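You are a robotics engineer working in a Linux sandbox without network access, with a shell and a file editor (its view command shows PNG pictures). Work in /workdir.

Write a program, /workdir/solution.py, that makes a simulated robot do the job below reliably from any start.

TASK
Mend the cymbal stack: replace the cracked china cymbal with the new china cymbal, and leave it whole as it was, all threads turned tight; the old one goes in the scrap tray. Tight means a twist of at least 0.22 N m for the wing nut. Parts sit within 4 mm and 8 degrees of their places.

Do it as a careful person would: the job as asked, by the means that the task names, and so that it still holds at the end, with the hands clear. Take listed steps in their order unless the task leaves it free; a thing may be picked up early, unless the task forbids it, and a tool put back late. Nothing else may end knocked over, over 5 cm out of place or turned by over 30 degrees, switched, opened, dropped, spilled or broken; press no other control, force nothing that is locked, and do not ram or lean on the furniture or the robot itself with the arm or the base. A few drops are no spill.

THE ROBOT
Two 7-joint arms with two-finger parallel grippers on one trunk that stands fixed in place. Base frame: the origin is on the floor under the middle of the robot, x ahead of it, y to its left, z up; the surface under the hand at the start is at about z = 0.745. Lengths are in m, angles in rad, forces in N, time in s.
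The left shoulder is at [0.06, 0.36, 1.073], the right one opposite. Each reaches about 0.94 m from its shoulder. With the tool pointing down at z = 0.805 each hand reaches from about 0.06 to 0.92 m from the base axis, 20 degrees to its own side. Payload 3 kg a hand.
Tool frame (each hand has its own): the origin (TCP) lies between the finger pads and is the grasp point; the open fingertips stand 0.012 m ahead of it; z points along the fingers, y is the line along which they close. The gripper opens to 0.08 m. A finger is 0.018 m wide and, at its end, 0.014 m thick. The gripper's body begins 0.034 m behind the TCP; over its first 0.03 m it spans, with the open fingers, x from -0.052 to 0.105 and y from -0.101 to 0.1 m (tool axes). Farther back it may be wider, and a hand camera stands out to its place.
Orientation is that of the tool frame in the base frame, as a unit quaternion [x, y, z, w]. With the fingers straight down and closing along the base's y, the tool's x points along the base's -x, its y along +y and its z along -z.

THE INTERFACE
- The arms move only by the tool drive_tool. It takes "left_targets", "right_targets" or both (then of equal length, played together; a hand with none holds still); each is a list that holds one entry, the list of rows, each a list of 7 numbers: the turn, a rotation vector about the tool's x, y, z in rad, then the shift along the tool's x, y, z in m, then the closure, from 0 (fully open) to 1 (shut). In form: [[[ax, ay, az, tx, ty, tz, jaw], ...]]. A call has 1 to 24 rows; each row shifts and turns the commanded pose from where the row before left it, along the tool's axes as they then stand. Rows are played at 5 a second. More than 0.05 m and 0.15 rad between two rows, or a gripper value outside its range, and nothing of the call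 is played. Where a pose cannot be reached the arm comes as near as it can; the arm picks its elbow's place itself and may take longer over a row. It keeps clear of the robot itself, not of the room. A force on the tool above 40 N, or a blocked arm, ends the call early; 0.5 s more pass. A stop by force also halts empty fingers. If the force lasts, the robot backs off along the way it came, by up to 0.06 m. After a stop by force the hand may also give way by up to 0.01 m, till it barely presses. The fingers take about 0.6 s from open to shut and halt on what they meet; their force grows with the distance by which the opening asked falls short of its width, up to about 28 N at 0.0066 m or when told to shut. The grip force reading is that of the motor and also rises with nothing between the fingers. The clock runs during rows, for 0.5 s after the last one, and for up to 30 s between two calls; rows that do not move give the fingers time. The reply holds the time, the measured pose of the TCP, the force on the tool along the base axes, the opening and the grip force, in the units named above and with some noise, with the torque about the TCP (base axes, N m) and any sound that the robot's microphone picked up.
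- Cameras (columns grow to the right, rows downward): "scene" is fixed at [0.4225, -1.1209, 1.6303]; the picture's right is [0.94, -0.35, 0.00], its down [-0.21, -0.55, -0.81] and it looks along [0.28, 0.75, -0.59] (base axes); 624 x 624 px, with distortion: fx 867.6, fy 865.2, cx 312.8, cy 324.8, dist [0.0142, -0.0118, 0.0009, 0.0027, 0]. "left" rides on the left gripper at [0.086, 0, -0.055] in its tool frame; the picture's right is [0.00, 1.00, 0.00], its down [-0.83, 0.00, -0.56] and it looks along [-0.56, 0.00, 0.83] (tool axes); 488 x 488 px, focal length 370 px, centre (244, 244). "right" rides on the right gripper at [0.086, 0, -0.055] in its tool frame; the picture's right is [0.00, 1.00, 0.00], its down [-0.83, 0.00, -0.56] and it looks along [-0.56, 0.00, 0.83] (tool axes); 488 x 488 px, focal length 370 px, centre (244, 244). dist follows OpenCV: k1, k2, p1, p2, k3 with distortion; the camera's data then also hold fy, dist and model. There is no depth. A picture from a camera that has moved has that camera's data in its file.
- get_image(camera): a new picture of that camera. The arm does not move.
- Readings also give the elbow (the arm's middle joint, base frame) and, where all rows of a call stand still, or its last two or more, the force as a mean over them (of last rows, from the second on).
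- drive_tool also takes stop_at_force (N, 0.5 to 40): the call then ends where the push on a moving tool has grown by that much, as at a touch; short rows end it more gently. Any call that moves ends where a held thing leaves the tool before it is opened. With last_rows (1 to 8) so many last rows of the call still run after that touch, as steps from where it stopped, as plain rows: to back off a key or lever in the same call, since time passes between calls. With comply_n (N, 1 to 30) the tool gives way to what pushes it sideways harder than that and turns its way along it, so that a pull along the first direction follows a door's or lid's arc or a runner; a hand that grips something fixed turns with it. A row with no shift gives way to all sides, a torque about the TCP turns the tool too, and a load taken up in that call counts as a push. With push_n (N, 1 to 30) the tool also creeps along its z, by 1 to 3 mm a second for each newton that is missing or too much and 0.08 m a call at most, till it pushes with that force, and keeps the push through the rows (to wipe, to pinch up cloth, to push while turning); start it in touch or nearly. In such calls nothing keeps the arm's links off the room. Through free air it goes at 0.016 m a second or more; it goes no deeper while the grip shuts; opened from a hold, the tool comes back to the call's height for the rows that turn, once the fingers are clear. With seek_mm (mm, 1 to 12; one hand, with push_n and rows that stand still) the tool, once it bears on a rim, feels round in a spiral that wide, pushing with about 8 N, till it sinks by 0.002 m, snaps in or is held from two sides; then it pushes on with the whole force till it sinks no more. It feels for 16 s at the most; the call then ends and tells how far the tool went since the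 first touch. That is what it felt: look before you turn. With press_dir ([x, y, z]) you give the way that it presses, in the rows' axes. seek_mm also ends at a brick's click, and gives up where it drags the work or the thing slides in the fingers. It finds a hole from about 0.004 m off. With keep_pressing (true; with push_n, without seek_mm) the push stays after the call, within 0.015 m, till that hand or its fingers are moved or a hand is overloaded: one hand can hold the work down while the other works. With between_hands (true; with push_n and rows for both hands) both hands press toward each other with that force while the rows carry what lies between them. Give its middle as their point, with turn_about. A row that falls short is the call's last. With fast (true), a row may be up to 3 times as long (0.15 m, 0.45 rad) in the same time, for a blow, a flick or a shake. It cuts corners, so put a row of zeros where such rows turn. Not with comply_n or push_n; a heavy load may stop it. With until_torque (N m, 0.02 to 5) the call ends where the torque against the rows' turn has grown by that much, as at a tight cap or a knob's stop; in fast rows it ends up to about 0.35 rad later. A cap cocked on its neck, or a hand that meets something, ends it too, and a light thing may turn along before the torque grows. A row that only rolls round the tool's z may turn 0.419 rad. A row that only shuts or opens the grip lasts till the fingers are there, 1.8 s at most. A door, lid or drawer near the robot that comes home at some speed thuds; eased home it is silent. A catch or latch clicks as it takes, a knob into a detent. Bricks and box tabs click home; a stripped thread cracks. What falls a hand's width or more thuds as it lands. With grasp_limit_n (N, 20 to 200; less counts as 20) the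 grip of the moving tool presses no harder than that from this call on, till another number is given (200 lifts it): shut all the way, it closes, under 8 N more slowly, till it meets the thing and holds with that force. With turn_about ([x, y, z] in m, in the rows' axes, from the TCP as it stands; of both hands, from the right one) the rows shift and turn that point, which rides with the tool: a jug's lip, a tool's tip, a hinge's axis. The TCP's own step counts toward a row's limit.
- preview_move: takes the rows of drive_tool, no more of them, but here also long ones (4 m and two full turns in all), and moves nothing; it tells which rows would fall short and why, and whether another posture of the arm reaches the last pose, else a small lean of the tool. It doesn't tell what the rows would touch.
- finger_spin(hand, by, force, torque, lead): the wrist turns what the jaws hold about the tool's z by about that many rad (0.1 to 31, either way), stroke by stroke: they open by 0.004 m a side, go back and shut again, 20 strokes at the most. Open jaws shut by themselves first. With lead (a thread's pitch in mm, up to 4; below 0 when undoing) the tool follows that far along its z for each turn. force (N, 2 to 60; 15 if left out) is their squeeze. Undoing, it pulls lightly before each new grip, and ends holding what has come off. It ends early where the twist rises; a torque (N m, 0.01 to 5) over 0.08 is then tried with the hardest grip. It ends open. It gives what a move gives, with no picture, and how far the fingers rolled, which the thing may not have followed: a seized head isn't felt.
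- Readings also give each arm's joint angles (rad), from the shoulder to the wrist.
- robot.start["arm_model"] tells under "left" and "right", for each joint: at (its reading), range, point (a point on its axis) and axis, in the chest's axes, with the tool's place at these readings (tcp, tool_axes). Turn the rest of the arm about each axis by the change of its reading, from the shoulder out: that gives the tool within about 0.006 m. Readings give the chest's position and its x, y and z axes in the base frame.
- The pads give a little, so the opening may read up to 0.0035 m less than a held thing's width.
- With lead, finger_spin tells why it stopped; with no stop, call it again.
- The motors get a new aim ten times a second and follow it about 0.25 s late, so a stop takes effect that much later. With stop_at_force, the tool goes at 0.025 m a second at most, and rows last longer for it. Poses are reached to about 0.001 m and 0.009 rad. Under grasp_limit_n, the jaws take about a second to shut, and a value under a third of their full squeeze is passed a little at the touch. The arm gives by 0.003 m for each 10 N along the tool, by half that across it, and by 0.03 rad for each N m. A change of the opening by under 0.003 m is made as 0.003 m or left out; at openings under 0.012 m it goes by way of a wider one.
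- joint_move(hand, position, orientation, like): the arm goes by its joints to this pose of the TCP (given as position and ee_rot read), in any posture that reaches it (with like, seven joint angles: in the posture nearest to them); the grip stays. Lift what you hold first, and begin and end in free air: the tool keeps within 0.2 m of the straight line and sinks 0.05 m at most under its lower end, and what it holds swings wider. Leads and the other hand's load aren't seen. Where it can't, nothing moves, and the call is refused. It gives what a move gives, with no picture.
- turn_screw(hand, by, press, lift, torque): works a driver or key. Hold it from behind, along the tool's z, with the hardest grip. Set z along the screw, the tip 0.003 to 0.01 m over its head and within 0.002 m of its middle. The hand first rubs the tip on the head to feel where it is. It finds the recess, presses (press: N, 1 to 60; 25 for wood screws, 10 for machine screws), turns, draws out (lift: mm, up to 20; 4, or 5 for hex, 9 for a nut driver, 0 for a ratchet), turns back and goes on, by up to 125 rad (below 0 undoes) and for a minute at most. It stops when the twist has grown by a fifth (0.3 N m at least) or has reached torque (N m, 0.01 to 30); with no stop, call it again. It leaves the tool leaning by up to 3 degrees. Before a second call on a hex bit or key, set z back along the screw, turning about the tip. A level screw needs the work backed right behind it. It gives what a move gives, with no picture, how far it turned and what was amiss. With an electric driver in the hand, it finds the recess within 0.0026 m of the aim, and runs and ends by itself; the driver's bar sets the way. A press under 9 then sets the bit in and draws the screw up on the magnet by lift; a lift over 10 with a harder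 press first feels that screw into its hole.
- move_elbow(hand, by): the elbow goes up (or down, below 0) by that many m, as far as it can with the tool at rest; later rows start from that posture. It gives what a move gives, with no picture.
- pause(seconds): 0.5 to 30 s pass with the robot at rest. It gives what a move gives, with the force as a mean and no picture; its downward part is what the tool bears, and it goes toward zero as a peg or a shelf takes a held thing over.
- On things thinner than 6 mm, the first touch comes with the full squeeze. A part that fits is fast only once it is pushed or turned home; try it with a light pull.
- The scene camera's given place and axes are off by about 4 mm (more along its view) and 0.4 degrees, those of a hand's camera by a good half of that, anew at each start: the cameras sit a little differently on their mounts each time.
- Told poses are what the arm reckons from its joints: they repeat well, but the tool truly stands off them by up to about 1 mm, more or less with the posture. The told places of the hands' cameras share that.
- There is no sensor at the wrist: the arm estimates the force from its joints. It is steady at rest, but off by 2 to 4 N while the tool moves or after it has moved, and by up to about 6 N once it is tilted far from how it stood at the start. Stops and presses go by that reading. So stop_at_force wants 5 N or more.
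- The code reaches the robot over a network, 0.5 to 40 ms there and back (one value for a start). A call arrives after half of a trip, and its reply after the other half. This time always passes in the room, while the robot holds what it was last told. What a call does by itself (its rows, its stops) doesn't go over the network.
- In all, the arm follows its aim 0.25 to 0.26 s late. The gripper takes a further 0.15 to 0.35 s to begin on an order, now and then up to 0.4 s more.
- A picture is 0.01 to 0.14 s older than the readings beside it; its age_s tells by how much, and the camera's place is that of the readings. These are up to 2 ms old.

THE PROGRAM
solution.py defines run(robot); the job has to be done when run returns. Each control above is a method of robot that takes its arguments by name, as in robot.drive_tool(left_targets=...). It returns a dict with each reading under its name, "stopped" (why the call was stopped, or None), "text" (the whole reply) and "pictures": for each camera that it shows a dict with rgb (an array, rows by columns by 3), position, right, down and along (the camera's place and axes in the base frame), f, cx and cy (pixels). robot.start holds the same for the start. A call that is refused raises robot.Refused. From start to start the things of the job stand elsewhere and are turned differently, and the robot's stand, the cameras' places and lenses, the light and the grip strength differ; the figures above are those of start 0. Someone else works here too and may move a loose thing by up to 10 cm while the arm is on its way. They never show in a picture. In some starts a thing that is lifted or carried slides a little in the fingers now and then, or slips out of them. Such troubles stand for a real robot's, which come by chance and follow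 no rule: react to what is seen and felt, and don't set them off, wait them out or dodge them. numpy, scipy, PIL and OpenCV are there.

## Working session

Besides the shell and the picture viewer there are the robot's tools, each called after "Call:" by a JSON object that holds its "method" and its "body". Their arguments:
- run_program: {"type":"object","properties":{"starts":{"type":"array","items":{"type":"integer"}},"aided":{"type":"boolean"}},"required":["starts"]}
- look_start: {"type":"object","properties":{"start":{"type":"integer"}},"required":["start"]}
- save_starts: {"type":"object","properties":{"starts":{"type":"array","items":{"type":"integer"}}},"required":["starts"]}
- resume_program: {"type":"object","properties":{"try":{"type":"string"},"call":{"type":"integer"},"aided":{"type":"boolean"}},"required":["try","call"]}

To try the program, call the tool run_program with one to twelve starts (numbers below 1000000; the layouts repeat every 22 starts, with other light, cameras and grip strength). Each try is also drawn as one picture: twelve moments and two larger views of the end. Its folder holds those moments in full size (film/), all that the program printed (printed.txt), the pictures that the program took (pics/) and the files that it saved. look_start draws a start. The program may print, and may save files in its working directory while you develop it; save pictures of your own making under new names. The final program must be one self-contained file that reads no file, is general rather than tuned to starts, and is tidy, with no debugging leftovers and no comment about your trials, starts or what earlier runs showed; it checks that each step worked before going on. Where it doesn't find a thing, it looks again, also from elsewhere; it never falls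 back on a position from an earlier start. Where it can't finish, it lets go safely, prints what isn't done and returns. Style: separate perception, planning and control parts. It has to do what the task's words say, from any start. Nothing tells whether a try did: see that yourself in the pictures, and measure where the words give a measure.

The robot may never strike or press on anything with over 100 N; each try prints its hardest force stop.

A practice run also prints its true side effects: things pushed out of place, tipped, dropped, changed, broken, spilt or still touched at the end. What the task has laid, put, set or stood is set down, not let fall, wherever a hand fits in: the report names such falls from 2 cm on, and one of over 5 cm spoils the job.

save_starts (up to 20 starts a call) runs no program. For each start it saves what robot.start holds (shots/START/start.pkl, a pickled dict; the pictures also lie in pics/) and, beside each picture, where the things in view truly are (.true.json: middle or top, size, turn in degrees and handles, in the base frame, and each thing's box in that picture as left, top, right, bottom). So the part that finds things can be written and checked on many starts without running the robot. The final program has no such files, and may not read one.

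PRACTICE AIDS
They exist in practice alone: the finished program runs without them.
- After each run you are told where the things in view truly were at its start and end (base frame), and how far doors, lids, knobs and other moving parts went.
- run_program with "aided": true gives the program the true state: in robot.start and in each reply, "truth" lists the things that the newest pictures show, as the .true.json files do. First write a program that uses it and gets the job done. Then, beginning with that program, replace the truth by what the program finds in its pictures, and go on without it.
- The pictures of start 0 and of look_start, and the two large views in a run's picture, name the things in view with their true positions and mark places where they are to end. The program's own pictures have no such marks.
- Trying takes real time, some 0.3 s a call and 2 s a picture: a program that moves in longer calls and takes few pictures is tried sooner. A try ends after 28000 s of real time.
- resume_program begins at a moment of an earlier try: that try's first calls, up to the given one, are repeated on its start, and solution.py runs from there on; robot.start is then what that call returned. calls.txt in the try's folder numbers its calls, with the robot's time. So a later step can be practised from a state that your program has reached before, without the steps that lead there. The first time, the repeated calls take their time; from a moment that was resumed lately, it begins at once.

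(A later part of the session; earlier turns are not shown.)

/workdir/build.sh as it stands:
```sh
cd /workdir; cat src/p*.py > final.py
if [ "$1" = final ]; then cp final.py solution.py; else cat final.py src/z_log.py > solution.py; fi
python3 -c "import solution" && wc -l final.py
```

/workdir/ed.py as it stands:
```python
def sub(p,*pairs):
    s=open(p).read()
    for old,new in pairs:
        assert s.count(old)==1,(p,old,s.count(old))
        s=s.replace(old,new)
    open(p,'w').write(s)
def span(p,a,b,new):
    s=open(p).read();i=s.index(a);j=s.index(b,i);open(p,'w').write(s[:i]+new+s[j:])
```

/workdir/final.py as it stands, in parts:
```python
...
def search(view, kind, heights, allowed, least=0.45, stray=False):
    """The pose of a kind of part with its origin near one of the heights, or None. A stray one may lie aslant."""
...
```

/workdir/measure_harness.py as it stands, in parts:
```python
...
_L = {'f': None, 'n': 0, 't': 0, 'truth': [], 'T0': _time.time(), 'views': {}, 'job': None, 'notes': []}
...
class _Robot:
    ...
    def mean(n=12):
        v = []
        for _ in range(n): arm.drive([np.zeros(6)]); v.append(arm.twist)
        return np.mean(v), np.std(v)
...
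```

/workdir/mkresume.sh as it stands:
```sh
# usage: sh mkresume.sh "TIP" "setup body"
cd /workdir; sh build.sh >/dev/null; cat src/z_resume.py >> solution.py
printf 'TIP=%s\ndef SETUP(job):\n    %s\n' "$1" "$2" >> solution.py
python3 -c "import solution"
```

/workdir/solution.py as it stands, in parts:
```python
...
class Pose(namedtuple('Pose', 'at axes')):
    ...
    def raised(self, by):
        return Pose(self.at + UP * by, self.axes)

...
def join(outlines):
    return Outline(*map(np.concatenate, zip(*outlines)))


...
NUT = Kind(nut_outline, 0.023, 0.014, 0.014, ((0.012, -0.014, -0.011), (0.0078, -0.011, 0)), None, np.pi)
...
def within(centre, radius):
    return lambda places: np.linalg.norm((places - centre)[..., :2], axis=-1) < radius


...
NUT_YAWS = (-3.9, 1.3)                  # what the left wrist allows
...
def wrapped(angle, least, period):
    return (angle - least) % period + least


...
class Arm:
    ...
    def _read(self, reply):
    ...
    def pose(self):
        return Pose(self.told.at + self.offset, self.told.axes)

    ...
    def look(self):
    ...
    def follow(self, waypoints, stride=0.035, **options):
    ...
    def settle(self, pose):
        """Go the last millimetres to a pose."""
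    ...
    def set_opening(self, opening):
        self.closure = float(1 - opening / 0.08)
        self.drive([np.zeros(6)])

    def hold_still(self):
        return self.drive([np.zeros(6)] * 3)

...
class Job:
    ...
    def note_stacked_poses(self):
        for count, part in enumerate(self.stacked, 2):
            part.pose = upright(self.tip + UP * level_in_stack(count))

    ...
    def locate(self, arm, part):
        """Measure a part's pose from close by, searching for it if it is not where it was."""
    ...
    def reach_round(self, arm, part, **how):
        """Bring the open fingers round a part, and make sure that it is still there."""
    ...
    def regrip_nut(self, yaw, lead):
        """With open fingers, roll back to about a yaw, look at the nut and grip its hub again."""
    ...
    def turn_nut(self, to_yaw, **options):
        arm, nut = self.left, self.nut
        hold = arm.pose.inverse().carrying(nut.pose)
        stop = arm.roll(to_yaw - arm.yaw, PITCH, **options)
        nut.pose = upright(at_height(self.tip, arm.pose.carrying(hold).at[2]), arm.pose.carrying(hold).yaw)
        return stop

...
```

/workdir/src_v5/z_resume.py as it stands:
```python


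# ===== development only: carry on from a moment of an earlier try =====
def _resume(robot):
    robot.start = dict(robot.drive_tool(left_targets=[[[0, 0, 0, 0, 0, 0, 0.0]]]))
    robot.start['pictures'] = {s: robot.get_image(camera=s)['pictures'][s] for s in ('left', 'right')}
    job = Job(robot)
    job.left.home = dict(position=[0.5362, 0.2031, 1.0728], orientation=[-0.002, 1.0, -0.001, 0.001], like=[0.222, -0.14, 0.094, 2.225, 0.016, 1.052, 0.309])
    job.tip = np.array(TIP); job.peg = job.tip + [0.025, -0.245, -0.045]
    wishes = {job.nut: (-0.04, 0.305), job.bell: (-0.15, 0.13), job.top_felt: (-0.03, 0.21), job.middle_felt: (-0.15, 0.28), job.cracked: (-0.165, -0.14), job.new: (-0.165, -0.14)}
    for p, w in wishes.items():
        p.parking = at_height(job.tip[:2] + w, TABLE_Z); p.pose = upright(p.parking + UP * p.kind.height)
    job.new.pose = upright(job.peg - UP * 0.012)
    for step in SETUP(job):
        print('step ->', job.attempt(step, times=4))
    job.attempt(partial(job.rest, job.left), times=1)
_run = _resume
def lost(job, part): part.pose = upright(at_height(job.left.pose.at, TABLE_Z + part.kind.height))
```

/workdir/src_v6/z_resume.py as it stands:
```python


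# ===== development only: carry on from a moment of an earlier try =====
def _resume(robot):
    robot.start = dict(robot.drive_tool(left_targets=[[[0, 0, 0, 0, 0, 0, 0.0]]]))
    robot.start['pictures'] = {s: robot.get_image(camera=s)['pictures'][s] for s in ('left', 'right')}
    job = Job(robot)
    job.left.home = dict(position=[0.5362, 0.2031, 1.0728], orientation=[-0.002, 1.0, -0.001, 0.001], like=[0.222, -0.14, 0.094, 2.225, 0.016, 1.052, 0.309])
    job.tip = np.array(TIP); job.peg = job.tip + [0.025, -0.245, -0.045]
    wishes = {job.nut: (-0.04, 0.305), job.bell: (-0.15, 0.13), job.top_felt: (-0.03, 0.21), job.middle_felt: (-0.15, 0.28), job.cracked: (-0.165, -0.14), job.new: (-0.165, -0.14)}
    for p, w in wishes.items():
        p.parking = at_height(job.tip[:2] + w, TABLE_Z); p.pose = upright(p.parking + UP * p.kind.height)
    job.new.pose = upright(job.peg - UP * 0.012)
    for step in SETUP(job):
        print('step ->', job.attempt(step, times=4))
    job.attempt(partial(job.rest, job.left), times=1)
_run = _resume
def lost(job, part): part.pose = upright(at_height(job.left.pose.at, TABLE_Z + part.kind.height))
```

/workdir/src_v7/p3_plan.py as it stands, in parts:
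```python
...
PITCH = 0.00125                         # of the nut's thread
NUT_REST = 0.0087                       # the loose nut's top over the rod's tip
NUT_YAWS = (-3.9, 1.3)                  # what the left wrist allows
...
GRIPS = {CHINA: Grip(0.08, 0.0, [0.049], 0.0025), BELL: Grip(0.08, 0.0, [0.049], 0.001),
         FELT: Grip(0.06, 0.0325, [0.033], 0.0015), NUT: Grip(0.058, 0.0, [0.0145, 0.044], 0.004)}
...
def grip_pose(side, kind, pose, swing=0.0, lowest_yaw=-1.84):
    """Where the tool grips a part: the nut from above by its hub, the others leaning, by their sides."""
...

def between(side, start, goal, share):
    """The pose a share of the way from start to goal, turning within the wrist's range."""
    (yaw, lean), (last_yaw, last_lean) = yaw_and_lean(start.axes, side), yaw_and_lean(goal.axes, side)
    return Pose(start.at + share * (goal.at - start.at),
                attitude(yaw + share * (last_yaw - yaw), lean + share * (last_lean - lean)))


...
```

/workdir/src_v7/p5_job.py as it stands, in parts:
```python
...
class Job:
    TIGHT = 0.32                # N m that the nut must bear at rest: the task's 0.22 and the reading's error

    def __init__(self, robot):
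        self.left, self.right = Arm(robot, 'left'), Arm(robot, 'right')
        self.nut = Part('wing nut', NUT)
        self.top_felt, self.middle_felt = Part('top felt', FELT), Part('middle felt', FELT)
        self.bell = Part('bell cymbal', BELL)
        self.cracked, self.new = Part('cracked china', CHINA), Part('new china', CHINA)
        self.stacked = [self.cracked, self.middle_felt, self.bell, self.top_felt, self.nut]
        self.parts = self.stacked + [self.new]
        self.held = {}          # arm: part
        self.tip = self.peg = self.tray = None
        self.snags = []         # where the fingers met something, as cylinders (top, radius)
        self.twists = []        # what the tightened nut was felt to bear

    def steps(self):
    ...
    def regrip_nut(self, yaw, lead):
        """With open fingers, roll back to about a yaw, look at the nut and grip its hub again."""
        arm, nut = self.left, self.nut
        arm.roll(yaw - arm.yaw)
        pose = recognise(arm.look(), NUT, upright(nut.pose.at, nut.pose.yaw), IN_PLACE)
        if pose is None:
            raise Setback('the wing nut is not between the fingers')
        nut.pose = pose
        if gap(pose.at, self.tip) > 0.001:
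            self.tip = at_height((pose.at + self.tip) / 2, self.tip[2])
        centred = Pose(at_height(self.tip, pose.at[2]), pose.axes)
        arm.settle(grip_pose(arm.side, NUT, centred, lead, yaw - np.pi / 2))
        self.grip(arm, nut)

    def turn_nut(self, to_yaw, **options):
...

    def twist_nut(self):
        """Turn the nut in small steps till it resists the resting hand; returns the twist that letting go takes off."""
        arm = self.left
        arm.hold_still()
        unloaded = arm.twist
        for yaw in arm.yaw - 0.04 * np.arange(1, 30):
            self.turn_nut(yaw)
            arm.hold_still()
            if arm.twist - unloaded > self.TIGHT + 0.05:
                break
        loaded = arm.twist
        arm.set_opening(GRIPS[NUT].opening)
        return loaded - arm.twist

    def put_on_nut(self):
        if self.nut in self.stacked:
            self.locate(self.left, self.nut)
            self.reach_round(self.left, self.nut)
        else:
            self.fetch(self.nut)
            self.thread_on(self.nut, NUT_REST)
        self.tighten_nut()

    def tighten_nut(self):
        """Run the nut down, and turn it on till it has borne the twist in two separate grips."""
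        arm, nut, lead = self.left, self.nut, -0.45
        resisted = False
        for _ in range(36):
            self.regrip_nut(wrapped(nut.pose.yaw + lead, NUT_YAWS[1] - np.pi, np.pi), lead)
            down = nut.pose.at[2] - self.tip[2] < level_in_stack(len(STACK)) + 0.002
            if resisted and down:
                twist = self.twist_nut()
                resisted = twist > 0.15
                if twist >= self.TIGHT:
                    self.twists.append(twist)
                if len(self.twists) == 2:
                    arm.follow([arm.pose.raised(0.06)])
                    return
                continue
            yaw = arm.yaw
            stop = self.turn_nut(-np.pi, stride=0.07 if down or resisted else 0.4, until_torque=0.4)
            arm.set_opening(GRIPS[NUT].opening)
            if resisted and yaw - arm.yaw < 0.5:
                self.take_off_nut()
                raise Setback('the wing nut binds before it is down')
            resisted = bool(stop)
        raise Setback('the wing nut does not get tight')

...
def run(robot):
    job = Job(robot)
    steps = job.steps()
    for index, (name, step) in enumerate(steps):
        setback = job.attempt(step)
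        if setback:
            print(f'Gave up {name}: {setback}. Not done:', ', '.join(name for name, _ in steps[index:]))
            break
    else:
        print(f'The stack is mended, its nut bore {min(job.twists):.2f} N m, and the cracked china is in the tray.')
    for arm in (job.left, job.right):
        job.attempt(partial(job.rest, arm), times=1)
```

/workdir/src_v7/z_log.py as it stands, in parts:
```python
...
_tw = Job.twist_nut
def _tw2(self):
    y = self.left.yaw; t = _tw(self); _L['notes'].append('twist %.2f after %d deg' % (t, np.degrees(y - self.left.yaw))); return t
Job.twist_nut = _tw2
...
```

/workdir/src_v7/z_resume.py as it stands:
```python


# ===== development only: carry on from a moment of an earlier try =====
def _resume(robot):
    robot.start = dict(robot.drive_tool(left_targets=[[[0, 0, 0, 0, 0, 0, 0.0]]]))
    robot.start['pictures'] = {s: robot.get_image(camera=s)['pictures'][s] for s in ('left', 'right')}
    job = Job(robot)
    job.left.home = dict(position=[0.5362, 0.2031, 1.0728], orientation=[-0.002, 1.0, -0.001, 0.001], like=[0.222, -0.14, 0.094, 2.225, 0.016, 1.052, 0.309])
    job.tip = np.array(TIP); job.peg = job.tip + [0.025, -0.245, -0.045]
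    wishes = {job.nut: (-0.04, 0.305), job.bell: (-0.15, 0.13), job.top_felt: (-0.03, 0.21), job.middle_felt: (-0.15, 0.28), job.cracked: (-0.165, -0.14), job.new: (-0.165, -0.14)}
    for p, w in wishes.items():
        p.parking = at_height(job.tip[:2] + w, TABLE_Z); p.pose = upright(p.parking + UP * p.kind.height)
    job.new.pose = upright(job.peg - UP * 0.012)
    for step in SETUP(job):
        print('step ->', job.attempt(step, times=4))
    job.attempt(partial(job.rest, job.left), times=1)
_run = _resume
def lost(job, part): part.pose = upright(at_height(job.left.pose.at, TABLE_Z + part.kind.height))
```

```bash
cd /workdir; cp solution.py measure_harness.py; cp solution_final.py solution.py; awk '$1>=8' runs/047_start125/log.txt | grep -v PIC | python3 -c "
import sys,re
for l in sys.stdin:
    m=re.match(r'\s*(\d+)\s+([\d.]+)\s+\d+\s+l (\d+) \[(.*?)\] y(\S+) F (\[.*?\]) Mz (\S+) .* w (\S+) (\S+)',l)
    if m: print(m[1],m[3],m[5],m[7],m[8],m[9],end=' | ')
" | fold -w 200; echo; grep -n "twist_nut" runs/044_start76/log.txt; cat twists.py
```

```text
8 11 -1.04 0.11 0.0579 0.1 | 10 2 -1.04 -0.01 0.0579 0.1 | 11 2 -1.04 -0.02 0.0579 0.0 | 12 2 -1.04 -0.02 0.0579 0.2 | 13 1 -1.04 0.03 0.0579 0.0 | 14 1 -1.04 0.03 0.0579 0.0 | 15 1 -1.04 0.03 0.0579 
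0.0 | 16 1 -1.04 0.03 0.0579 0.2 | 17 1 -1.04 0.03 0.0579 0.0 | 18 1 -1.04 0.03 0.0579 0.1 | 19 1 -1.04 0.03 0.0579 0.1 | 20 1 -1.04 0.03 0.0579 0.0 | 21 1 -1.04 0.04 0.0579 0.1 | 22 1 -1.04 0.03 0.05
79 0.1 | 23 1 -1.04 0.04 0.0579 0.1 | 24 1 -1.04 0.03 0.0579 0.0 | 26 1 -1.04 0.02 0.0138 35.8 | 27 1 -1.04 0.02 0.0138 36.8 | 28 1 -1.04 0.04 0.0138 35.9 | 29 1 -1.04 0.04 0.0138 36.1 | 30 1 -1.04 0.
05 0.0138 36.2 | 31 1 -1.04 0.03 0.0138 36.0 | 32 1 -1.04 0.04 0.0138 36.3 | 33 1 -1.04 0.03 0.0138 36.3 | 34 1 -1.04 0.05 0.0138 36.6 | 35 1 -1.04 0.03 0.0138 35.9 | 36 1 -1.04 0.03 0.0138 36.4 | 37 
1 -1.04 0.04 0.0138 36.0 | 38 1 -1.04 0.05 0.0138 36.3 | 40 2 -1.06 0.31 0.0138 35.8 | 41 1 -1.06 0.35 0.0138 35.4 | 42 1 -1.06 0.22 0.0138 35.8 | 43 1 -1.06 0.24 0.0138 36.3 | 44 1 -1.06 0.21 0.0138 
36.4 | 45 1 -1.06 0.2 0.0138 36.0 | 46 1 -1.06 0.22 0.0138 36.3 | 47 1 -1.06 0.19 0.0138 35.8 | 48 1 -1.06 0.2 0.0138 35.6 | 50 2 -1.09 0.32 0.0139 35.8 | 51 1 -1.09 0.25 0.0139 36.0 | 52 1 -1.09 0.21
 0.0139 36.3 | 53 1 -1.09 0.22 0.0139 36.0 | 54 1 -1.09 0.21 0.0139 35.6 | 55 1 -1.09 0.22 0.0139 35.6 | 56 1 -1.09 0.21 0.0139 36.2 | 57 1 -1.09 0.27 0.0139 35.4 | 58 1 -1.09 0.22 0.0139 35.7 | 60 2 
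-1.12 0.47 0.0139 35.8 | 61 1 -1.12 0.33 0.0139 36.2 | 62 1 -1.12 0.36 0.0139 36.2 | 63 1 -1.12 0.33 0.0139 35.8 | 64 1 -1.12 0.29 0.0139 36.3 | 65 1 -1.12 0.3 0.0139 36.2 | 66 1 -1.12 0.34 0.0139 36.
0 | 67 1 -1.12 0.28 0.0139 35.5 | 68 1 -1.12 0.34 0.0139 36.2 | 70 2 -1.15 0.22 0.0141 35.8 | 71 1 -1.15 0.2 0.0141 35.5 | 72 1 -1.15 0.19 0.0141 35.9 | 73 1 -1.15 0.18 0.0141 35.8 | 74 1 -1.16 0.18 0
.0141 36.4 | 75 1 -1.16 0.17 0.0141 36.3 | 76 1 -1.16 0.17 0.0141 35.9 | 77 1 -1.15 0.16 0.0141 36.0 | 78 1 -1.15 0.21 0.0141 35.8 | 80 2 -1.18 0.37 0.0142 35.8 | 81 1 -1.18 0.25 0.0142 36.1 | 82 1 -1
.18 0.22 0.0142 35.6 | 83 1 -1.19 0.18 0.0142 36.5 | 84 1 -1.19 0.21 0.0142 36.3 | 85 1 -1.19 0.2 0.0142 36.1 | 86 1 -1.19 0.19 0.0142 35.6 | 87 1 -1.18 0.2 0.0142 36.4 | 88 1 -1.18 0.21 0.0142 35.7 |
 90 2 -1.21 0.11 0.0142 36.6 | 91 1 -1.22 0.07 0.0142 36.1 | 92 1 -1.22 0.05 0.0142 36.1 | 93 1 -1.22 0.01 0.0142 35.9 | 94 1 -1.22 0.03 0.0142 35.8 | 95 1 -1.22 0.03 0.0142 36.0 | 96 1 -1.22 0.03 0.0
142 35.8 | 97 1 -1.22 0.06 0.0142 36.0 | 98 1 -1.22 0.03 0.0142 35.9 | 100 2 -1.24 0.22 0.0144 35.2 | 101 1 -1.24 0.2 0.0144 35.8 | 102 1 -1.24 0.17 0.0144 36.1 | 103 1 -1.25 0.15 0.0144 36.6 | 104 1 
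-1.25 0.17 0.0144 36.0 | 105 1 -1.25 0.16 0.0144 35.9 | 106 1 -1.25 0.17 0.0144 36.0 | 107 1 -1.25 0.17 0.0144 36.0 | 108 1 -1.25 0.13 0.0144 36.1 | 110 2 -1.27 0.24 0.0144 35.8 | 111 1 -1.27 0.18 0.0
144 36.0 | 112 1 -1.28 0.16 0.0144 36.0 | 113 1 -1.28 0.15 0.0144 36.3 | 114 1 -1.28 0.14 0.0144 36.4 | 115 1 -1.28 0.13 0.0144 36.1 | 116 1 -1.28 0.11 0.0144 36.3 | 117 1 -1.28 0.1 0.0144 36.3 | 118 
1 -1.28 0.15 0.0144 36.2 | 120 2 -1.31 0.15 0.0146 36.1 | 121 1 -1.31 0.15 0.0146 35.9 | 122 1 -1.31 0.14 0.0146 35.6 | 123 1 -1.31 0.15 0.0146 35.9 | 124 1 -1.31 0.14 0.0146 36.2 | 125 1 -1.31 0.14 0
.0146 36.2 | 126 1 -1.31 0.14 0.0146 36.6 | 127 1 -1.31 0.14 0.0146 36.2 | 128 1 -1.31 0.14 0.0146 36.0 | 130 2 -1.34 0.13 0.0146 36.3 | 131 1 -1.34 0.11 0.0146 35.8 | 132 1 -1.34 0.12 0.0146 36.2 | 1
33 1 -1.34 0.12 0.0146 36.2 | 134 1 -1.34 0.11 0.0146 36.0 | 135 1 -1.34 0.12 0.0146 35.7 | 136 1 -1.34 0.13 0.0146 35.4 | 137 1 -1.34 0.12 0.0146 36.2 | 138 1 -1.34 0.12 0.0146 36.0 | 140 2 -1.37 0.1
4 0.0146 35.9 | 141 1 -1.37 0.13 0.0146 36.0 | 142 1 -1.37 0.14 0.0146 36.4 | 143 1 -1.37 0.14 0.0146 35.7 | 144 1 -1.37 0.15 0.0146 36.2 | 145 1 -1.37 0.16 0.0146 36.0 | 146 1 -1.37 0.15 0.0146 35.9 
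| 147 1 -1.37 0.16 0.0146 36.1 | 148 1 -1.37 0.16 0.0146 36.2 | 150 2 -1.40 0.1 0.0146 35.4 | 151 1 -1.40 0.11 0.0146 36.1 | 152 1 -1.40 0.09 0.0146 35.5 | 153 1 -1.40 0.1 0.0146 36.4 | 154 1 -1.40 0.
09 0.0146 36.0 | 155 1 -1.40 0.1 0.0146 35.1 | 156 1 -1.40 0.1 0.0146 36.2 | 157 1 -1.40 0.1 0.0146 36.2 | 158 1 -1.40 0.09 0.0146 35.9 | 160 1 -1.40 0.15 0.0574 0.0 | 161 1 -1.40 0.14 0.0574 0.0 | 16
2 1 -1.40 0.14 0.0574 0.0 | 163 1 -1.40 0.14 0.0574 0.1 | 164 1 -1.40 0.14 0.0574 0.2 | 165 1 -1.40 0.14 0.0574 0.1 | 166 1 -1.40 0.14 0.0574 0.2 | 167 1 -1.40 0.14 0.0574 0.0 | 168 1 -1.40 0.15 0.057
4 0.1 | 169 1 -1.40 0.14 0.0574 0.0 | 170 1 -1.40 0.14 0.0574 0.0 | 171 1 -1.40 0.14 0.0574 0.1 | 172 1 -1.40 0.14 0.0574 0.0 | 174 3 -1.40 0.01 0.0574 0.1 | 175 12 -1.40 0.03 0.0574 0.1 | 
887: 576  820.1 1343 >> twist_nut
960: 646  892.5 1597 >> twist_nut
974: 658  904.8 1626 >> twist_nut
import glob,re,sys,numpy as np,cv2
ds=[d for d in sorted(sum([glob.glob(a) for a in sys.argv[1:]],[])) if 'twist_nut' in open(d+'/log.txt').read()]
W,H=370,190;im=np.full((H*((len(ds)+3)//4),W*4,3),255,np.uint8)
for i,d in enumerate(ds):
    L=open(d+'/log.txt').read();L=L[L.rindex('>> thread_on'):].split('\n')
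    cum=0;y0=None;closed=False;P=[];O=[];tw=False
    for l in L:
        if 'twist_nut' in l: tw=True
        m=re.search(r'^\s*(\d+).*   l (\d+) \[([^]]*)\] y(\S+) F \[([^]]*)\] Mz (\S+).*? w (\S+) (\S+)(.*)',l)
        if not m: continue
        y,M,w=float(m[4]),float(m[6]),float(m[7])*1000
        if w<20:
            if closed: cum+=y0-y
            closed=True;y0=y
            if not tw or m[2]=='3': P.append((cum,M,w,tw))
        else:
            if closed: O.append((cum,M))
            closed=False;tw=False
    P=np.array(P);O=np.array(O)
    ox,oy=(i%4)*W,(i//4)*H
    f=lambda c,v:(int(ox+W-15+max(np.degrees(c-cum),-290)*1.2),int(oy+H-(v+.35)/1.4*H))
    for v in (0,.22,.5): cv2.line(im,f(-99,v),f(cum,v),(200,200,200),1)
    for a in (0,90,180,270): cv2.line(im,f(cum-np.radians(a),-.3),f(cum-np.radians(a),1),(225,225,225),1)
    P=P[np.degrees(P[:,0]-cum)>-290]
    cv2.polylines(im,[np.array([f(c,w-np.median(P[:,2])) for c,M,w,t in P])],False,(0,170,0),1)
    cv2.polylines(im,[np.array([f(c,M) for c,M,w,t in P])],False,(255,0,0),1)
    for c,M,w,t in P: cv2.circle(im,f(c,M),2,(255,0,0),-1)
    for c,M in O:
        if np.degrees(c-cum)>-290: cv2.circle(im,f(c,M),4,(0,0,255),-1)
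    cv2.putText(im,d[5:]+' total %.0f'%np.degrees(cum),(ox+5,oy+15),0,.5,(0,0,0),1)
cv2.imwrite('tw1.png',im)
```

```bash
cd /workdir; python3 twists.py 'runs/044_*' 'runs/037_start11[0-5]'; awk '$1>=570' runs/044_start76/log.txt | python3 -c "
import sys,re
for l in sys.stdin:
    m=re.match(r'\s*(\d+)\s+([\d.]+)\s+\d+\s+l (\d+) \[(.*?)\] y(\S+) F (\[.*?\]) Mz (\S+) .* w (\S+) (\S+)',l)
    if m and m[3]!='2': print('r'+m[3],m[5],m[7],'%.1f'%(float(m[8])*1000),end=' | ')
    m=re.search(r'wing (\[.*?\]) t\S+ y(\S+)',l)
    if m: print('\nNUT',m[1],m[2],end=' ')
"
```

```text
r9 0.59 0.17 58.5 | 
NUT [785, 145, 864] -116.0 r1 0.66 0.19 14.4 | r3 0.66 0.19 14.4 | r3 0.62 0.18 14.4 | r3 0.58 0.09 14.4 | r3 0.53 0.11 14.4 | r3 0.50 0.03 14.4 | r3 0.46 0.09 14.4 | r3 0.42 0.06 14.4 | r3 0.38 0.11 14.4 | r3 0.34 0.16 14.4 | r3 0.30 0.18 14.4 | r3 0.26 0.17 14.4 | r3 0.22 0.19 14.4 | r3 0.17 0.11 14.4 | r3 0.14 0.2 14.4 | r3 0.10 0.19 14.4 | r3 0.06 0.05 14.4 | r3 0.02 0.04 14.4 | r3 -0.02 0.09 14.4 | r3 -0.06 0.13 14.4 | r3 -0.10 0.13 14.4 | r3 -0.14 0.11 14.4 | r3 -0.18 0.15 14.4 | r3 -0.22 0.27 14.4 | r3 -0.26 0.32 14.4 | r3 -0.31 0.27 14.4 | r3 -0.34 0.25 14.4 | r3 -0.38 0.11 14.4 | r3 -0.42 0.1 14.4 | r3 -0.46 0.06 14.4 | r3 -0.51 0.0 14.4 | r1 -0.51 0.06 58.5 | 
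NUT [785, 145, 863] -179.0 r1 -0.41 0.1 14.4 | r24 -0.51 0.14 14.4 | r1 -0.51 0.14 57.7 | 
NUT [785, 145, 863] -179.0 r1 -0.42 0.09 14.4 | r3 -0.42 0.09 14.4 | r3 -0.45 0.2 14.4 | r3 -0.50 0.31 14.4 | r3 -0.53 0.66 14.4 | r1 -0.54 0.13 57.7 | 
NUT [785, 145, 863] -179.0 r1 -0.42 0.1 14.4 | r3 -0.42 0.11 14.4 | r3 -0.46 0.1 14.4 | r3 -0.50 0.27 14.4 | r3 -0.53 0.5 14.4 | r1 -0.55 0.04 58.1 | r3 -0.55 0.05 58.1 | r11 -0.55 0.1 58.1 | 
```

View /workdir/tw1.png

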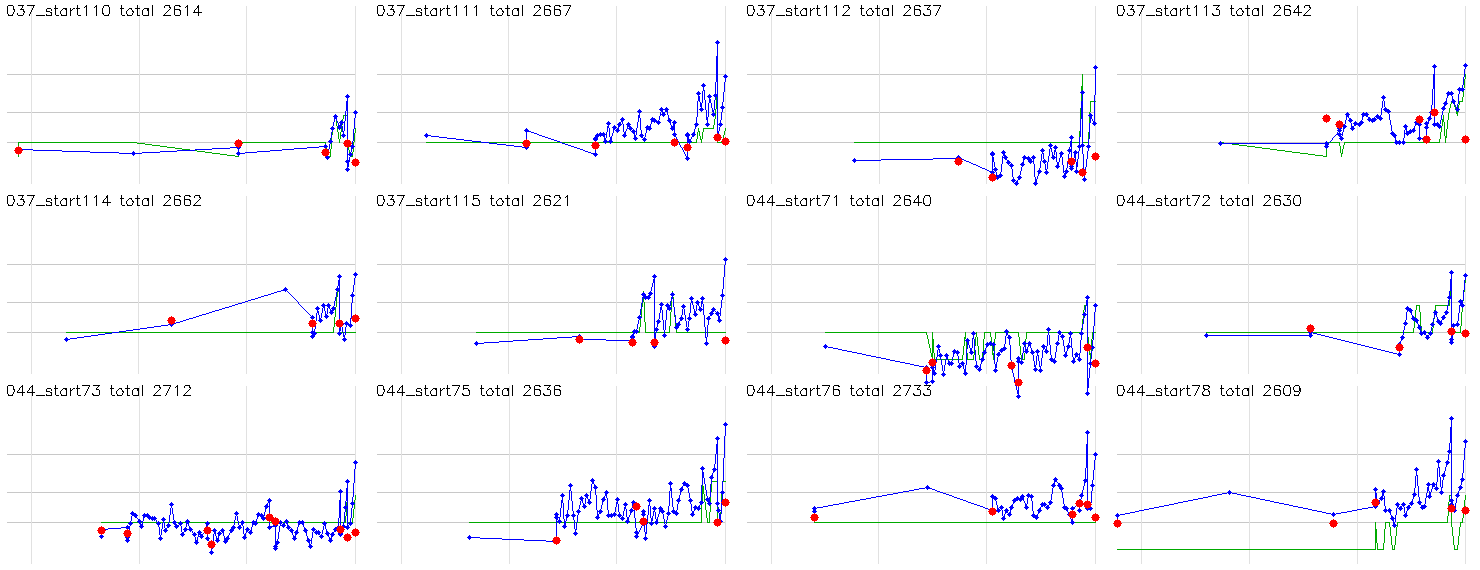

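```bash
cd /workdir; sh mkresume.sh "[0.785,0.095,0.867]" "return measure(job)"; cat >> solution.py <<'EOF'
def measure(job):
    arm, nut = job.left, job.nut
    job.stacked = [job.new, job.middle_felt, job.bell, job.top_felt, job.nut]; job.note_stacked_poses()
    def truth():
        arm.look(); T = {t['name']: t for t in _L['truth']}
        return '%d/%d' % (T['wing nut']['yaw'], T.get('table cymbal stand', {}).get('yaw', 0))
    job.locate(arm, nut); job.reach_round(arm, nut)
    print([t for t in _L['truth'] if 'wing' in t['name'] or 'stand' in t['name']])
    for g in range(4):
        job.regrip_nut(wrapped(nut.pose.yaw - 0.45, NUT_YAWS[1] - np.pi, np.pi), -0.45)
        arm.hold_still(); y0 = arm.yaw; m0 = arm.twist; out = ['grip %.2f %s' % (m0, truth())]
        for i in range(1, 21):
            job.turn_nut(y0 - 0.05 * i); arm.hold_still(); m = arm.twist
            out.append('%.0f:%.2f w%.1f %s' % (np.degrees(y0 - arm.yaw), m - m0, arm.opening * 1000, truth()))
            if m - m0 > 0.9: break
        arm.set_opening(0.058)
        print(' | '.join(out), '| drop %.2f' % (m - arm.twist), truth(), [t['centre'] for t in _L['truth'] if 'wing' in t['name']])
    arm.follow([arm.pose.raised(0.06)])
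    return []
EOF
python3 -c "import solution"
```

```text
(no output)
```

Call:
{"method": "resume_program", "body": {"try": "046_start125", "call": 583, "aided": true}}

```text
start 125: the program ran to its end; ended at 998 s after 263 calls; force stops 0; side effects: none; picture: runs/048_start125/film.png
truly, at the start (base frame, m): cymbal felt middle [0.785, 0.095, 0.845], turned -90.0 degrees; new china cymbal middle [0.81, -0.15, 0.796], turned -90.0 degrees; small bell cymbal middle [0.785, 0.095, 0.823], turned -90.0 degrees; wing nut middle [0.785, 0.095, 0.865], turned -90.0 degrees; cracked china cymbal middle [0.785, 0.095, 0.801], turned -90.0 degrees; scrap top [0.865, -0.377, 0.758], turned -90.0 degrees; scrap tray middle [0.865, -0.377, 0.766], turned -90.0 degrees; table cymbal stand middle [0.785, 0.095, 0.81], turned -90.0 degrees; cymbal kit board middle [0.85, -0.15, 0.783], turned -90.0 degrees
truly, at the end (base frame, m): cymbal felt middle [0.785, 0.096, 0.844], turned -178.0 degrees; new china cymbal middle [0.783, 0.096, 0.8], turned -174.0 degrees; small bell cymbal middle [0.785, 0.096, 0.822], turned -178.0 degrees; wing nut middle [0.785, 0.095, 0.864], turned 125.0 degrees; cracked china cymbal middle [0.865, -0.378, 0.773], turned -136.0 degrees; scrap top [0.865, -0.377, 0.758], turned -90.0 degrees; scrap tray middle [0.865, -0.377, 0.766], turned -90.0 degrees; table cymbal stand middle [0.785, 0.095, 0.81], turned -177.0 degrees; cymbal kit board middle [0.85, -0.15, 0.783], turned -90.0 degrees; yellow band t-shirt middle [0.962, 0.358, 0.78], its own corners (two of the hem, then the upper outer ends) [[1.004, 0.384, 0.746], [0.964, 0.347, 0.746], [0.849, 0.385, 0.746], [0.932, 0.394, 0.746]], the middle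 of its top edge [0.93, 0.379, 0.803], 16% lying open
[{'name': 'wing nut', 'centre': [0.785, 0.095, 0.864], 'size': [0.046, 0.023, 0.022], 'yaw': -58.0, 'tilt': 1, 'foot_top_z': [0.853, 0.875]}, {'name': 'table cymbal stand', 'centre': [0.785, 0.095, 0.81], 'size': [0.124, 0.124, 0.113], 'yaw': -91.0, 'tilt': 0, 'foot_top_z': [0.754, 0.867]}]
grip 0.12 -58/-91 | 3:-0.01 w14.6 -58/-91 | 5:0.17 w14.7 -60/-91 | 9:0.13 w14.7 -62/-91 | 11:0.24 w14.7 -65/-92 | 15:0.10 w14.7 -68/-92 | 17:0.30 w14.7 -70/-92 | 20:0.36 w14.9 -73/-92 | 23:0.22 w14.7 -77/-92 | 26:0.43 w14.9 -78/-93 | 29:0.23 w14.9 -82/-93 | 32:0.34 w14.9 -85/-94 | 35:0.20 w14.7 -88/-94 | 37:0.45 w14.9 -90/-94 | 40:0.65 w15.0 -93/-95 | 44:0.18 w14.7 -97/-95 | 45:0.34 w14.9 -99/-95 | 48:0.42 w14.9 -101/-96 | 52:0.10 w14.7 -105/-96 | 54:0.69 w14.9 -106/-97 | 57:0.43 w15.0 -110/-97 | drop 0.49 -110/-97 [[0.784, 0.095, 0.864]]
grip 0.05 -110/-97 | 3:0.12 w14.6 -110/-97 | 5:0.29 w14.6 -110/-97 | 8:0.80 w14.7 -110/-97 | 12:0.46 w14.9 -115/-98 | 14:0.34 w14.9 -117/-99 | 17:0.47 w14.7 -120/-99 | 20:0.55 w15.0 -122/-100 | 23:0.27 w14.7 -127/-100 | 25:0.67 w14.9 -128/-101 | 29:0.51 w15.0 -131/-101 | 32:0.39 w14.9 -135/-102 | 34:0.63 w15.0 -136/-103 | 38:0.42 w14.7 -141/-103 | 39:0.68 w14.9 -142/-104 | 43:0.50 w14.9 -146/-104 | 46:0.30 w14.9 -149/-105 | 48:0.26 w14.9 -151/-105 | 52:0.45 w14.9 -154/-106 | 55:0.39 w14.9 -158/-107 | 57:0.43 w14.7 -160/-108 | drop 0.41 -160/-108 [[0.784, 0.095, 0.864]]
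grip -0.10 -160/-108 | 3:0.24 w14.6 -160/-108 | 5:0.57 w14.7 -160/-108 | 8:0.81 w15.0 -162/-109 | 12:0.48 w14.7 -167/-110 | 14:0.76 w14.7 -167/-110 | 17:0.81 w14.9 -171/-113 | 20:0.89 w15.0 -173/-115 | 23:0.77 w15.0 -177/-119 | 25:0.77 w15.0 -178/-120 | 29:0.78 w15.0 178/-124 | 32:0.73 w15.0 175/-127 | 34:0.84 w15.0 173/-129 | 37:0.79 w15.0 170/-132 | 40:0.68 w15.0 167/-135 | 42:1.15 w15.0 165/-137 | drop 1.07 165/-137 [[0.784, 0.096, 0.864]]
grip 0.07 165/-137 | 2:-0.07 w14.6 165/-137 | 5:0.35 w14.6 165/-137 | 8:0.52 w14.9 164/-138 | 11:0.55 w15.0 161/-141 | 14:0.59 w15.0 158/-144 | 17:0.78 w15.0 155/-147 | 20:0.44 w15.0 152/-150 | 22:0.88 w15.0 150/-152 | 26:0.48 w15.0 146/-156 | 28:0.62 w15.0 144/-158 | 32:0.58 w15.0 140/-162 | 34:0.57 w15.0 138/-164 | 37:0.55 w15.0 135/-167 | 40:0.50 w15.0 132/-170 | 43:0.45 w15.0 129/-173 | 46:0.75 w15.0 127/-175 | 48:0.98 w15.0 124/-177 | drop 1.06 125/-177 [[0.785, 0.095, 0.864]]
calls 263 sim 998.5 real 614
```

```bash
cd /workdir; cat > src/z_meas.py <<'EOF'
def _prep(job):
    arm = job.left
    job.stacked = [job.new, job.middle_felt, job.bell, job.top_felt, job.nut]; job.note_stacked_poses()
    job.locate(arm, job.nut); job.reach_round(arm, job.nut)
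    def truth():
        arm.look(); T = {t['name']: t for t in _L['truth']}
        return '%d/%d' % (T['wing nut']['yaw'], T.get('table cymbal stand', {}).get('yaw', 0))
    return arm, job.nut, truth
EOF
sh mkresume.sh "[0.785,0.095,0.867]" "return measure(job)"; cat src/z_meas.py >> solution.py; cat >> solution.py <<'EOF'
def measure(job):
    arm, nut, truth = _prep(job)
    for tq in (0.22, 0.22, 0.3, 0.3, 0.45, 0.45, 0.6):
        job.regrip_nut(wrapped(nut.pose.yaw - 0.45, -1.6, np.pi), -0.45)
        r = arm.robot.finger_spin(hand='left', by=1.2, force=40, torque=tq, lead=1.25); arm._read(r)
        print(tq, [l[:260] for l in r['text'].split('\n') if not l.startswith(('left_', 'right_', 'chest', 'time', 'left joints', 'right joints', 'stops so')) and l.strip()], end=' ')
        arm.set_opening(0.058); print(truth())
        p = search(arm.look(), NUT, [nut.pose.at[2]], within(job.tip, 0.004), 0.3)
        if p: nut.pose = p
    arm.follow([arm.pose.raised(0.06)])
    return []
EOF
python3 -c "import solution"
```

```text
(no output)
```

Call:
{"method": "resume_program", "body": {"try": "046_start125", "call": 583, "aided": true}}

```text
start 125: the program ran to its end; ended at 939 s after 68 calls; force stops 0; side effects: none; picture: runs/049_start125/film.png
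truly, at the start (base frame, m): cymbal felt middle [0.785, 0.095, 0.845], turned -90.0 degrees; new china cymbal middle [0.81, -0.15, 0.796], turned -90.0 degrees; small bell cymbal middle [0.785, 0.095, 0.823], turned -90.0 degrees; wing nut middle [0.785, 0.095, 0.865], turned -90.0 degrees; cracked china cymbal middle [0.785, 0.095, 0.801], turned -90.0 degrees; scrap top [0.865, -0.377, 0.758], turned -90.0 degrees; scrap tray middle [0.865, -0.377, 0.766], turned -90.0 degrees; table cymbal stand middle [0.785, 0.095, 0.81], turned -90.0 degrees; cymbal kit board middle [0.85, -0.15, 0.783], turned -90.0 degrees
truly, at the end (base frame, m): cymbal felt middle [0.783, 0.095, 0.844], turned -96.0 degrees; new china cymbal middle [0.783, 0.094, 0.8], turned -92.0 degrees; small bell cymbal middle [0.783, 0.096, 0.822], turned -96.0 degrees; wing nut middle [0.784, 0.095, 0.864], turned -101.0 degrees; cracked china cymbal middle [0.866, -0.378, 0.773], turned -136.0 degrees; scrap top [0.865, -0.377, 0.758], turned -90.0 degrees; scrap tray middle [0.865, -0.377, 0.766], turned -90.0 degrees; table cymbal stand middle [0.784, 0.095, 0.81], turned -95.0 degrees; cymbal kit board middle [0.85, -0.15, 0.783], turned -90.0 degrees; yellow band t-shirt middle [0.962, 0.358, 0.78], its own corners (two of the hem, then the upper outer ends) [[1.004, 0.384, 0.746], [0.964, 0.347, 0.746], [0.849, 0.385, 0.746], [0.932, 0.394, 0.746]], the middle of its top edge [0.93, 0.379, 0.803], 16% lying open
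0.22 ['fingers rolled: 0.035', 'strokes: 2', 'stopped: the twist at the wrist rose to the torque asked for'] -62/-92
0.22 ['fingers rolled: 0.035', 'strokes: 2', 'stopped: the twist at the wrist rose to the torque asked for'] -63/-92
0.3 ['fingers rolled: 0.035', 'strokes: 2', 'stopped: the twist at the wrist rose to the torque asked for'] -65/-92
0.3 ['fingers rolled: 0.035', 'strokes: 2', 'stopped: the twist at the wrist rose to the torque asked for'] -67/-93
0.45 ['fingers rolled: 0.384', 'strokes: 2', 'stopped: the twist at the wrist rose to the torque asked for'] -90/-93
0.45 ['fingers rolled: 0.035', 'strokes: 2', 'stopped: the twist at the wrist rose to the torque asked for'] -96/-94
0.6 ['fingers rolled: 0.035', 'strokes: 2', 'stopped: the twist at the wrist rose to the torque asked for'] -101/-95
calls 68 sim 938.9 real 238
```

```bash
cd /workdir; cat > t1.py <<'EOF'
import glob,re,numpy as np
for d in sorted(glob.glob('runs/044_*')+glob.glob('runs/037_*')):
    L=open(d+'/log.txt').read()
    if 'twist_nut' not in L: continue
    L=L[L.rindex('>> thread_on'):].split('\n'); closed=True; A=[];B=[];S=[];tw=False; ya=[]
    for l in L:
        if 'twist_nut' in l: tw=True
        m=re.search(r'^\s*(\d+).*   l (\d+) \[([^]]*)\] y(\S+) F \[([^]]*)\] Mz (\S+).*? w (\S+) (\S+)(.*)',l)
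        if not m: continue
        M,w=float(m[6]),float(m[7])*1000
        if w<20:
            if not closed: B.append(M)
            elif tw and m[2]=='3': S.append(M)
            closed=True
        else:
            if closed: A.append(M)
            closed=False; tw=False
    A=np.array(A[2:]);B=np.array(B[1:]); U=np.r_[A,B]
    print(d[5:],'released %.2f±%.2f gripped %.2f±%.2f n=%d | first half %.2f last half %.2f | slow n=%d first20 %.2f last8 %.2f'%(A.mean(),A.std(),B.mean(),B.std(),len(A),np.r_[A[:8],B[:8]].mean(),np.r_[A[-8:],B[-8:]].mean(),len(S),np.mean(S[:20])-U.mean(),np.mean(S[-8:])-U.mean()))
EOF
python3 t1.py
```

```text
037_start108 released 0.04±0.06 gripped 0.01±0.06 n=16 | first half 0.03 last half 0.02 | slow n=33 first20 0.03 last8 0.21
037_start109 released 0.04±0.06 gripped 0.04±0.04 n=16 | first half 0.02 last half 0.06 | slow n=25 first20 0.15 last8 0.23
037_start110 released -0.10±0.06 gripped -0.08±0.03 n=16 | first half -0.09 last half -0.08 | slow n=13 first20 0.14 last8 0.16
037_start111 released -0.00±0.05 gripped 0.03±0.05 n=18 | first half -0.00 last half 0.03 | slow n=46 first20 0.07 last8 0.31
037_start112 released -0.16±0.08 gripped -0.13±0.07 n=17 | first half -0.15 last half -0.15 | slow n=41 first20 -0.03 last8 0.26
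037_start113 released 0.09±0.08 gripped 0.05±0.07 n=18 | first half 0.05 last half 0.08 | slow n=46 first20 0.09 last8 0.29
037_start114 released 0.06±0.04 gripped 0.06±0.06 n=16 | first half 0.05 last half 0.07 | slow n=18 first20 0.09 last8 0.09
037_start115 released -0.09±0.05 gripped -0.11±0.05 n=16 | first half -0.12 last half -0.08 | slow n=36 first20 0.23 last8 0.27
037_start116 released -0.00±0.05 gripped -0.05±0.08 n=16 | first half -0.03 last half -0.02 | slow n=9 first20 0.27 last8 0.29
037_start117 released 0.04±0.06 gripped 0.02±0.07 n=18 | first half -0.02 last half 0.08 | slow n=42 first20 0.08 last8 0.28
037_start118 released -0.02±0.05 gripped -0.03±0.05 n=18 | first half -0.03 last half -0.01 | slow n=40 first20 0.06 last8 0.15
044_start71 released -0.23±0.06 gripped -0.23±0.09 n=18 | first half -0.23 last half -0.24 | slow n=60 first20 0.03 last8 0.17
044_start72 released 0.05±0.08 gripped -0.01±0.07 n=16 | first half 0.03 last half 0.00 | slow n=26 first20 0.07 last8 0.18
044_start73 released -0.06±0.06 gripped -0.10±0.06 n=21 | first half -0.08 last half -0.08 | slow n=85 first20 0.08 last8 0.18
044_start75 released 0.03±0.09 gripped 0.05±0.09 n=17 | first half 0.05 last half 0.03 | slow n=62 first20 0.08 last8 0.28
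044_start76 released 0.03±0.08 gripped 0.07±0.08 n=18 | first half 0.01 last half 0.08 | slow n=38 first20 0.07 last8 0.23
044_start78 released 0.08±0.07 gripped 0.02±0.11 n=17 | first half 0.04 last half 0.06 | slow n=35 first20 0.10 last8 0.32
```

```bash
cd /workdir; python3 - <<'EOF'
from ed import *
sub('src/p5_job.py',
 ('''    TIGHT = 0.32                # N m that the nut must bear at rest: the task's 0.22 and the reading's error

''',''),
 ('''        self.twists = []        # what the tightened nut was felt to bear
''','''        self.idle_twists = []   # what the wrist reads over the nut when it bears nothing
        self.twists = []        # what the nut bore, step by step, as it was tightened
'''),
 ('''        arm.settle(grip_pose(arm.side, NUT, centred, lead, yaw - np.pi / 2))
''','''        arm.settle(grip_pose(arm.side, NUT, centred, lead, yaw - np.pi / 2))
        self.idle_twists.append(arm.twist)
'''),
 ('''"""Run the nut down, and turn it on till it has borne the twist in two separate grips."""''','''"""Run the nut down quickly, and turn it on slowly from where it begins to resist."""'''),
 ('''        resisted = False
        for _ in range(36):''','''        resisted, self.twists = False, []
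        for _ in range(36):'''),
 ('''                twist = self.twist_nut()
                resisted = twist > 0.15
                if twist >= self.TIGHT:
                    self.twists.append(twist)
                if len(self.twists) == 2:
                    arm.follow([arm.pose.raised(0.06)])
                    return
                continue
''','''                self.twist_nut()
                if is_tight(self.twists):
                    arm.follow([arm.pose.raised(0.06)])
                    return
                resisted = np.mean(self.twists[-8:]) > 0.1
                continue
'''),
 ("its nut bore {min(job.twists):.2f} N m, and the cracked china is in the tray.')", "the cracked china is in the tray.',\n              f'The nut bore a mean twist of {np.mean(job.twists[-8:]):.2f} N m.')"),
 ("print(f'The stack is mended, the cracked", "print('The stack is mended, and the cracked"))
span('src/p5_job.py','    def twist_nut(self):','    def put_on_nut(self):','''    def twist_nut(self):
        """Turn the nut on in small steps, noting what it bears at each rest; let go when tight or after a stroke."""
        arm, idle = self.left, np.mean(self.idle_twists[-12:])
        for yaw in arm.yaw - 0.05 * np.arange(1, 30):
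            self.turn_nut(yaw)
            arm.hold_still()
            self.twists.append(arm.twist - idle)
            if is_tight(self.twists):
                break
        arm.set_opening(GRIPS[NUT].opening)

''')
sub('src/p3_plan.py',
 ('''NUT_REST = 0.0087 ''','''TIGHT = 0.22                            # N m
NUT_REST = 0.0087 '''),
 ('''def between(side,''','''def is_tight(twists):
    """A turning nut sticks and slips, so only a mean of the latest twists tells: the fewer, the wider the margin."""
    return any(np.mean(twists[-count:]) > TIGHT + 0.55 / np.sqrt(count) for count in range(8, len(twists) + 1))


def between(side,'''))
sub('src/z_log.py', ("t = _tw(self); _L['notes'].append('twist %.2f after %d deg' % (t, np.degrees(y - self.left.yaw))); return t", "_tw(self); _L['notes'].append('twist %.2f after %d deg' % (np.mean(self.twists[-8:]), np.degrees(y - self.left.yaw)))"))
EOF
sed -n '/def twist_nut/,/when things go wrong/p' src/p5_job.py; tail -8 src/p5_job.py
cat > src/z_after.py <<'EOF'


# ===== development only: after the job, turn the nut on and see what it really bears =====
_tn = Job.tighten_nut
def _tn2(self):
    _tn(self)
    arm, nut = self.left, self.nut
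    def truth():
        arm.look(); T = {t['name']: t for t in _L['truth']}
        return '%d/%d' % (T['wing nut']['yaw'], T.get('table cymbal stand', {}).get('yaw', 0))
    arm.follow([arm.pose.raised(-0.06)]); a = truth()
    self.regrip_nut(wrapped(nut.pose.yaw - 0.45, NUT_YAWS[1] - np.pi, np.pi), -0.45)
    idle, v = np.mean(self.idle_twists[-12:]), []
    for yaw in arm.yaw - 0.04 * np.arange(1, 13):
        self.turn_nut(yaw); arm.hold_still(); v.append(arm.twist - idle)
    arm.set_opening(0.058)
    print('AFTER', a, '->', truth(), 'mean %.2f' % np.mean(v[2:]), 'min %.2f max %.2f' % (min(v[2:]), max(v[2:])))
    arm.follow([arm.pose.raised(0.06)])
Job.tighten_nut = _tn2
EOF
sh build.sh && cat src/z_after.py >> solution.py && python3 -c "import solution"
```

```text
    def twist_nut(self):
        """Turn the nut on in small steps, noting what it bears at each rest; let go when tight or after a stroke."""
        arm, idle = self.left, np.mean(self.idle_twists[-12:])
        for yaw in arm.yaw - 0.05 * np.arange(1, 30):
            self.turn_nut(yaw)
            arm.hold_still()
            self.twists.append(arm.twist - idle)
            if is_tight(self.twists):
                break
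        arm.set_opening(GRIPS[NUT].opening)

    def put_on_nut(self):
        if self.nut in self.stacked:
            self.locate(self.left, self.nut)
            self.reach_round(self.left, self.nut)
        else:
            self.fetch(self.nut)
            self.thread_on(self.nut, NUT_REST)
        self.tighten_nut()

    def tighten_nut(self):
        """Run the nut down quickly, and turn it on slowly from where it begins to resist."""
        arm, nut, lead = self.left, self.nut, -0.45
        resisted, self.twists = False, []
        for _ in range(36):
            self.regrip_nut(wrapped(nut.pose.yaw + lead, NUT_YAWS[1] - np.pi, np.pi), lead)
            down = nut.pose.at[2] - self.tip[2] < level_in_stack(len(STACK)) + 0.002
            if resisted and down:
                self.twist_nut()
                if is_tight(self.twists):
                    arm.follow([arm.pose.raised(0.06)])
                    return
                resisted = np.mean(self.twists[-8:]) > 0.1
                continue
            yaw = arm.yaw
            stop = self.turn_nut(-np.pi, stride=0.07 if down or resisted else 0.4, until_torque=0.4)
            arm.set_opening(GRIPS[NUT].opening)
            if resisted and yaw - arm.yaw < 0.5:
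                self.take_off_nut()
                raise Setback('the wing nut binds before it is down')
            resisted = bool(stop)
        raise Setback('the wing nut does not get tight')

    # -- when things go wrong
        if setback:
            print(f'Gave up {name}: {setback}. Not done:', ', '.join(name for name, _ in steps[index:]))
            break
    else:
        print('The stack is mended, and the cracked china is in the tray.',
              f'The nut bore a mean twist of {np.mean(job.twists[-8:]):.2f} N m.')
    for arm in (job.left, job.right):
        job.attempt(partial(job.rest, arm), times=1)
1378 final.py
```

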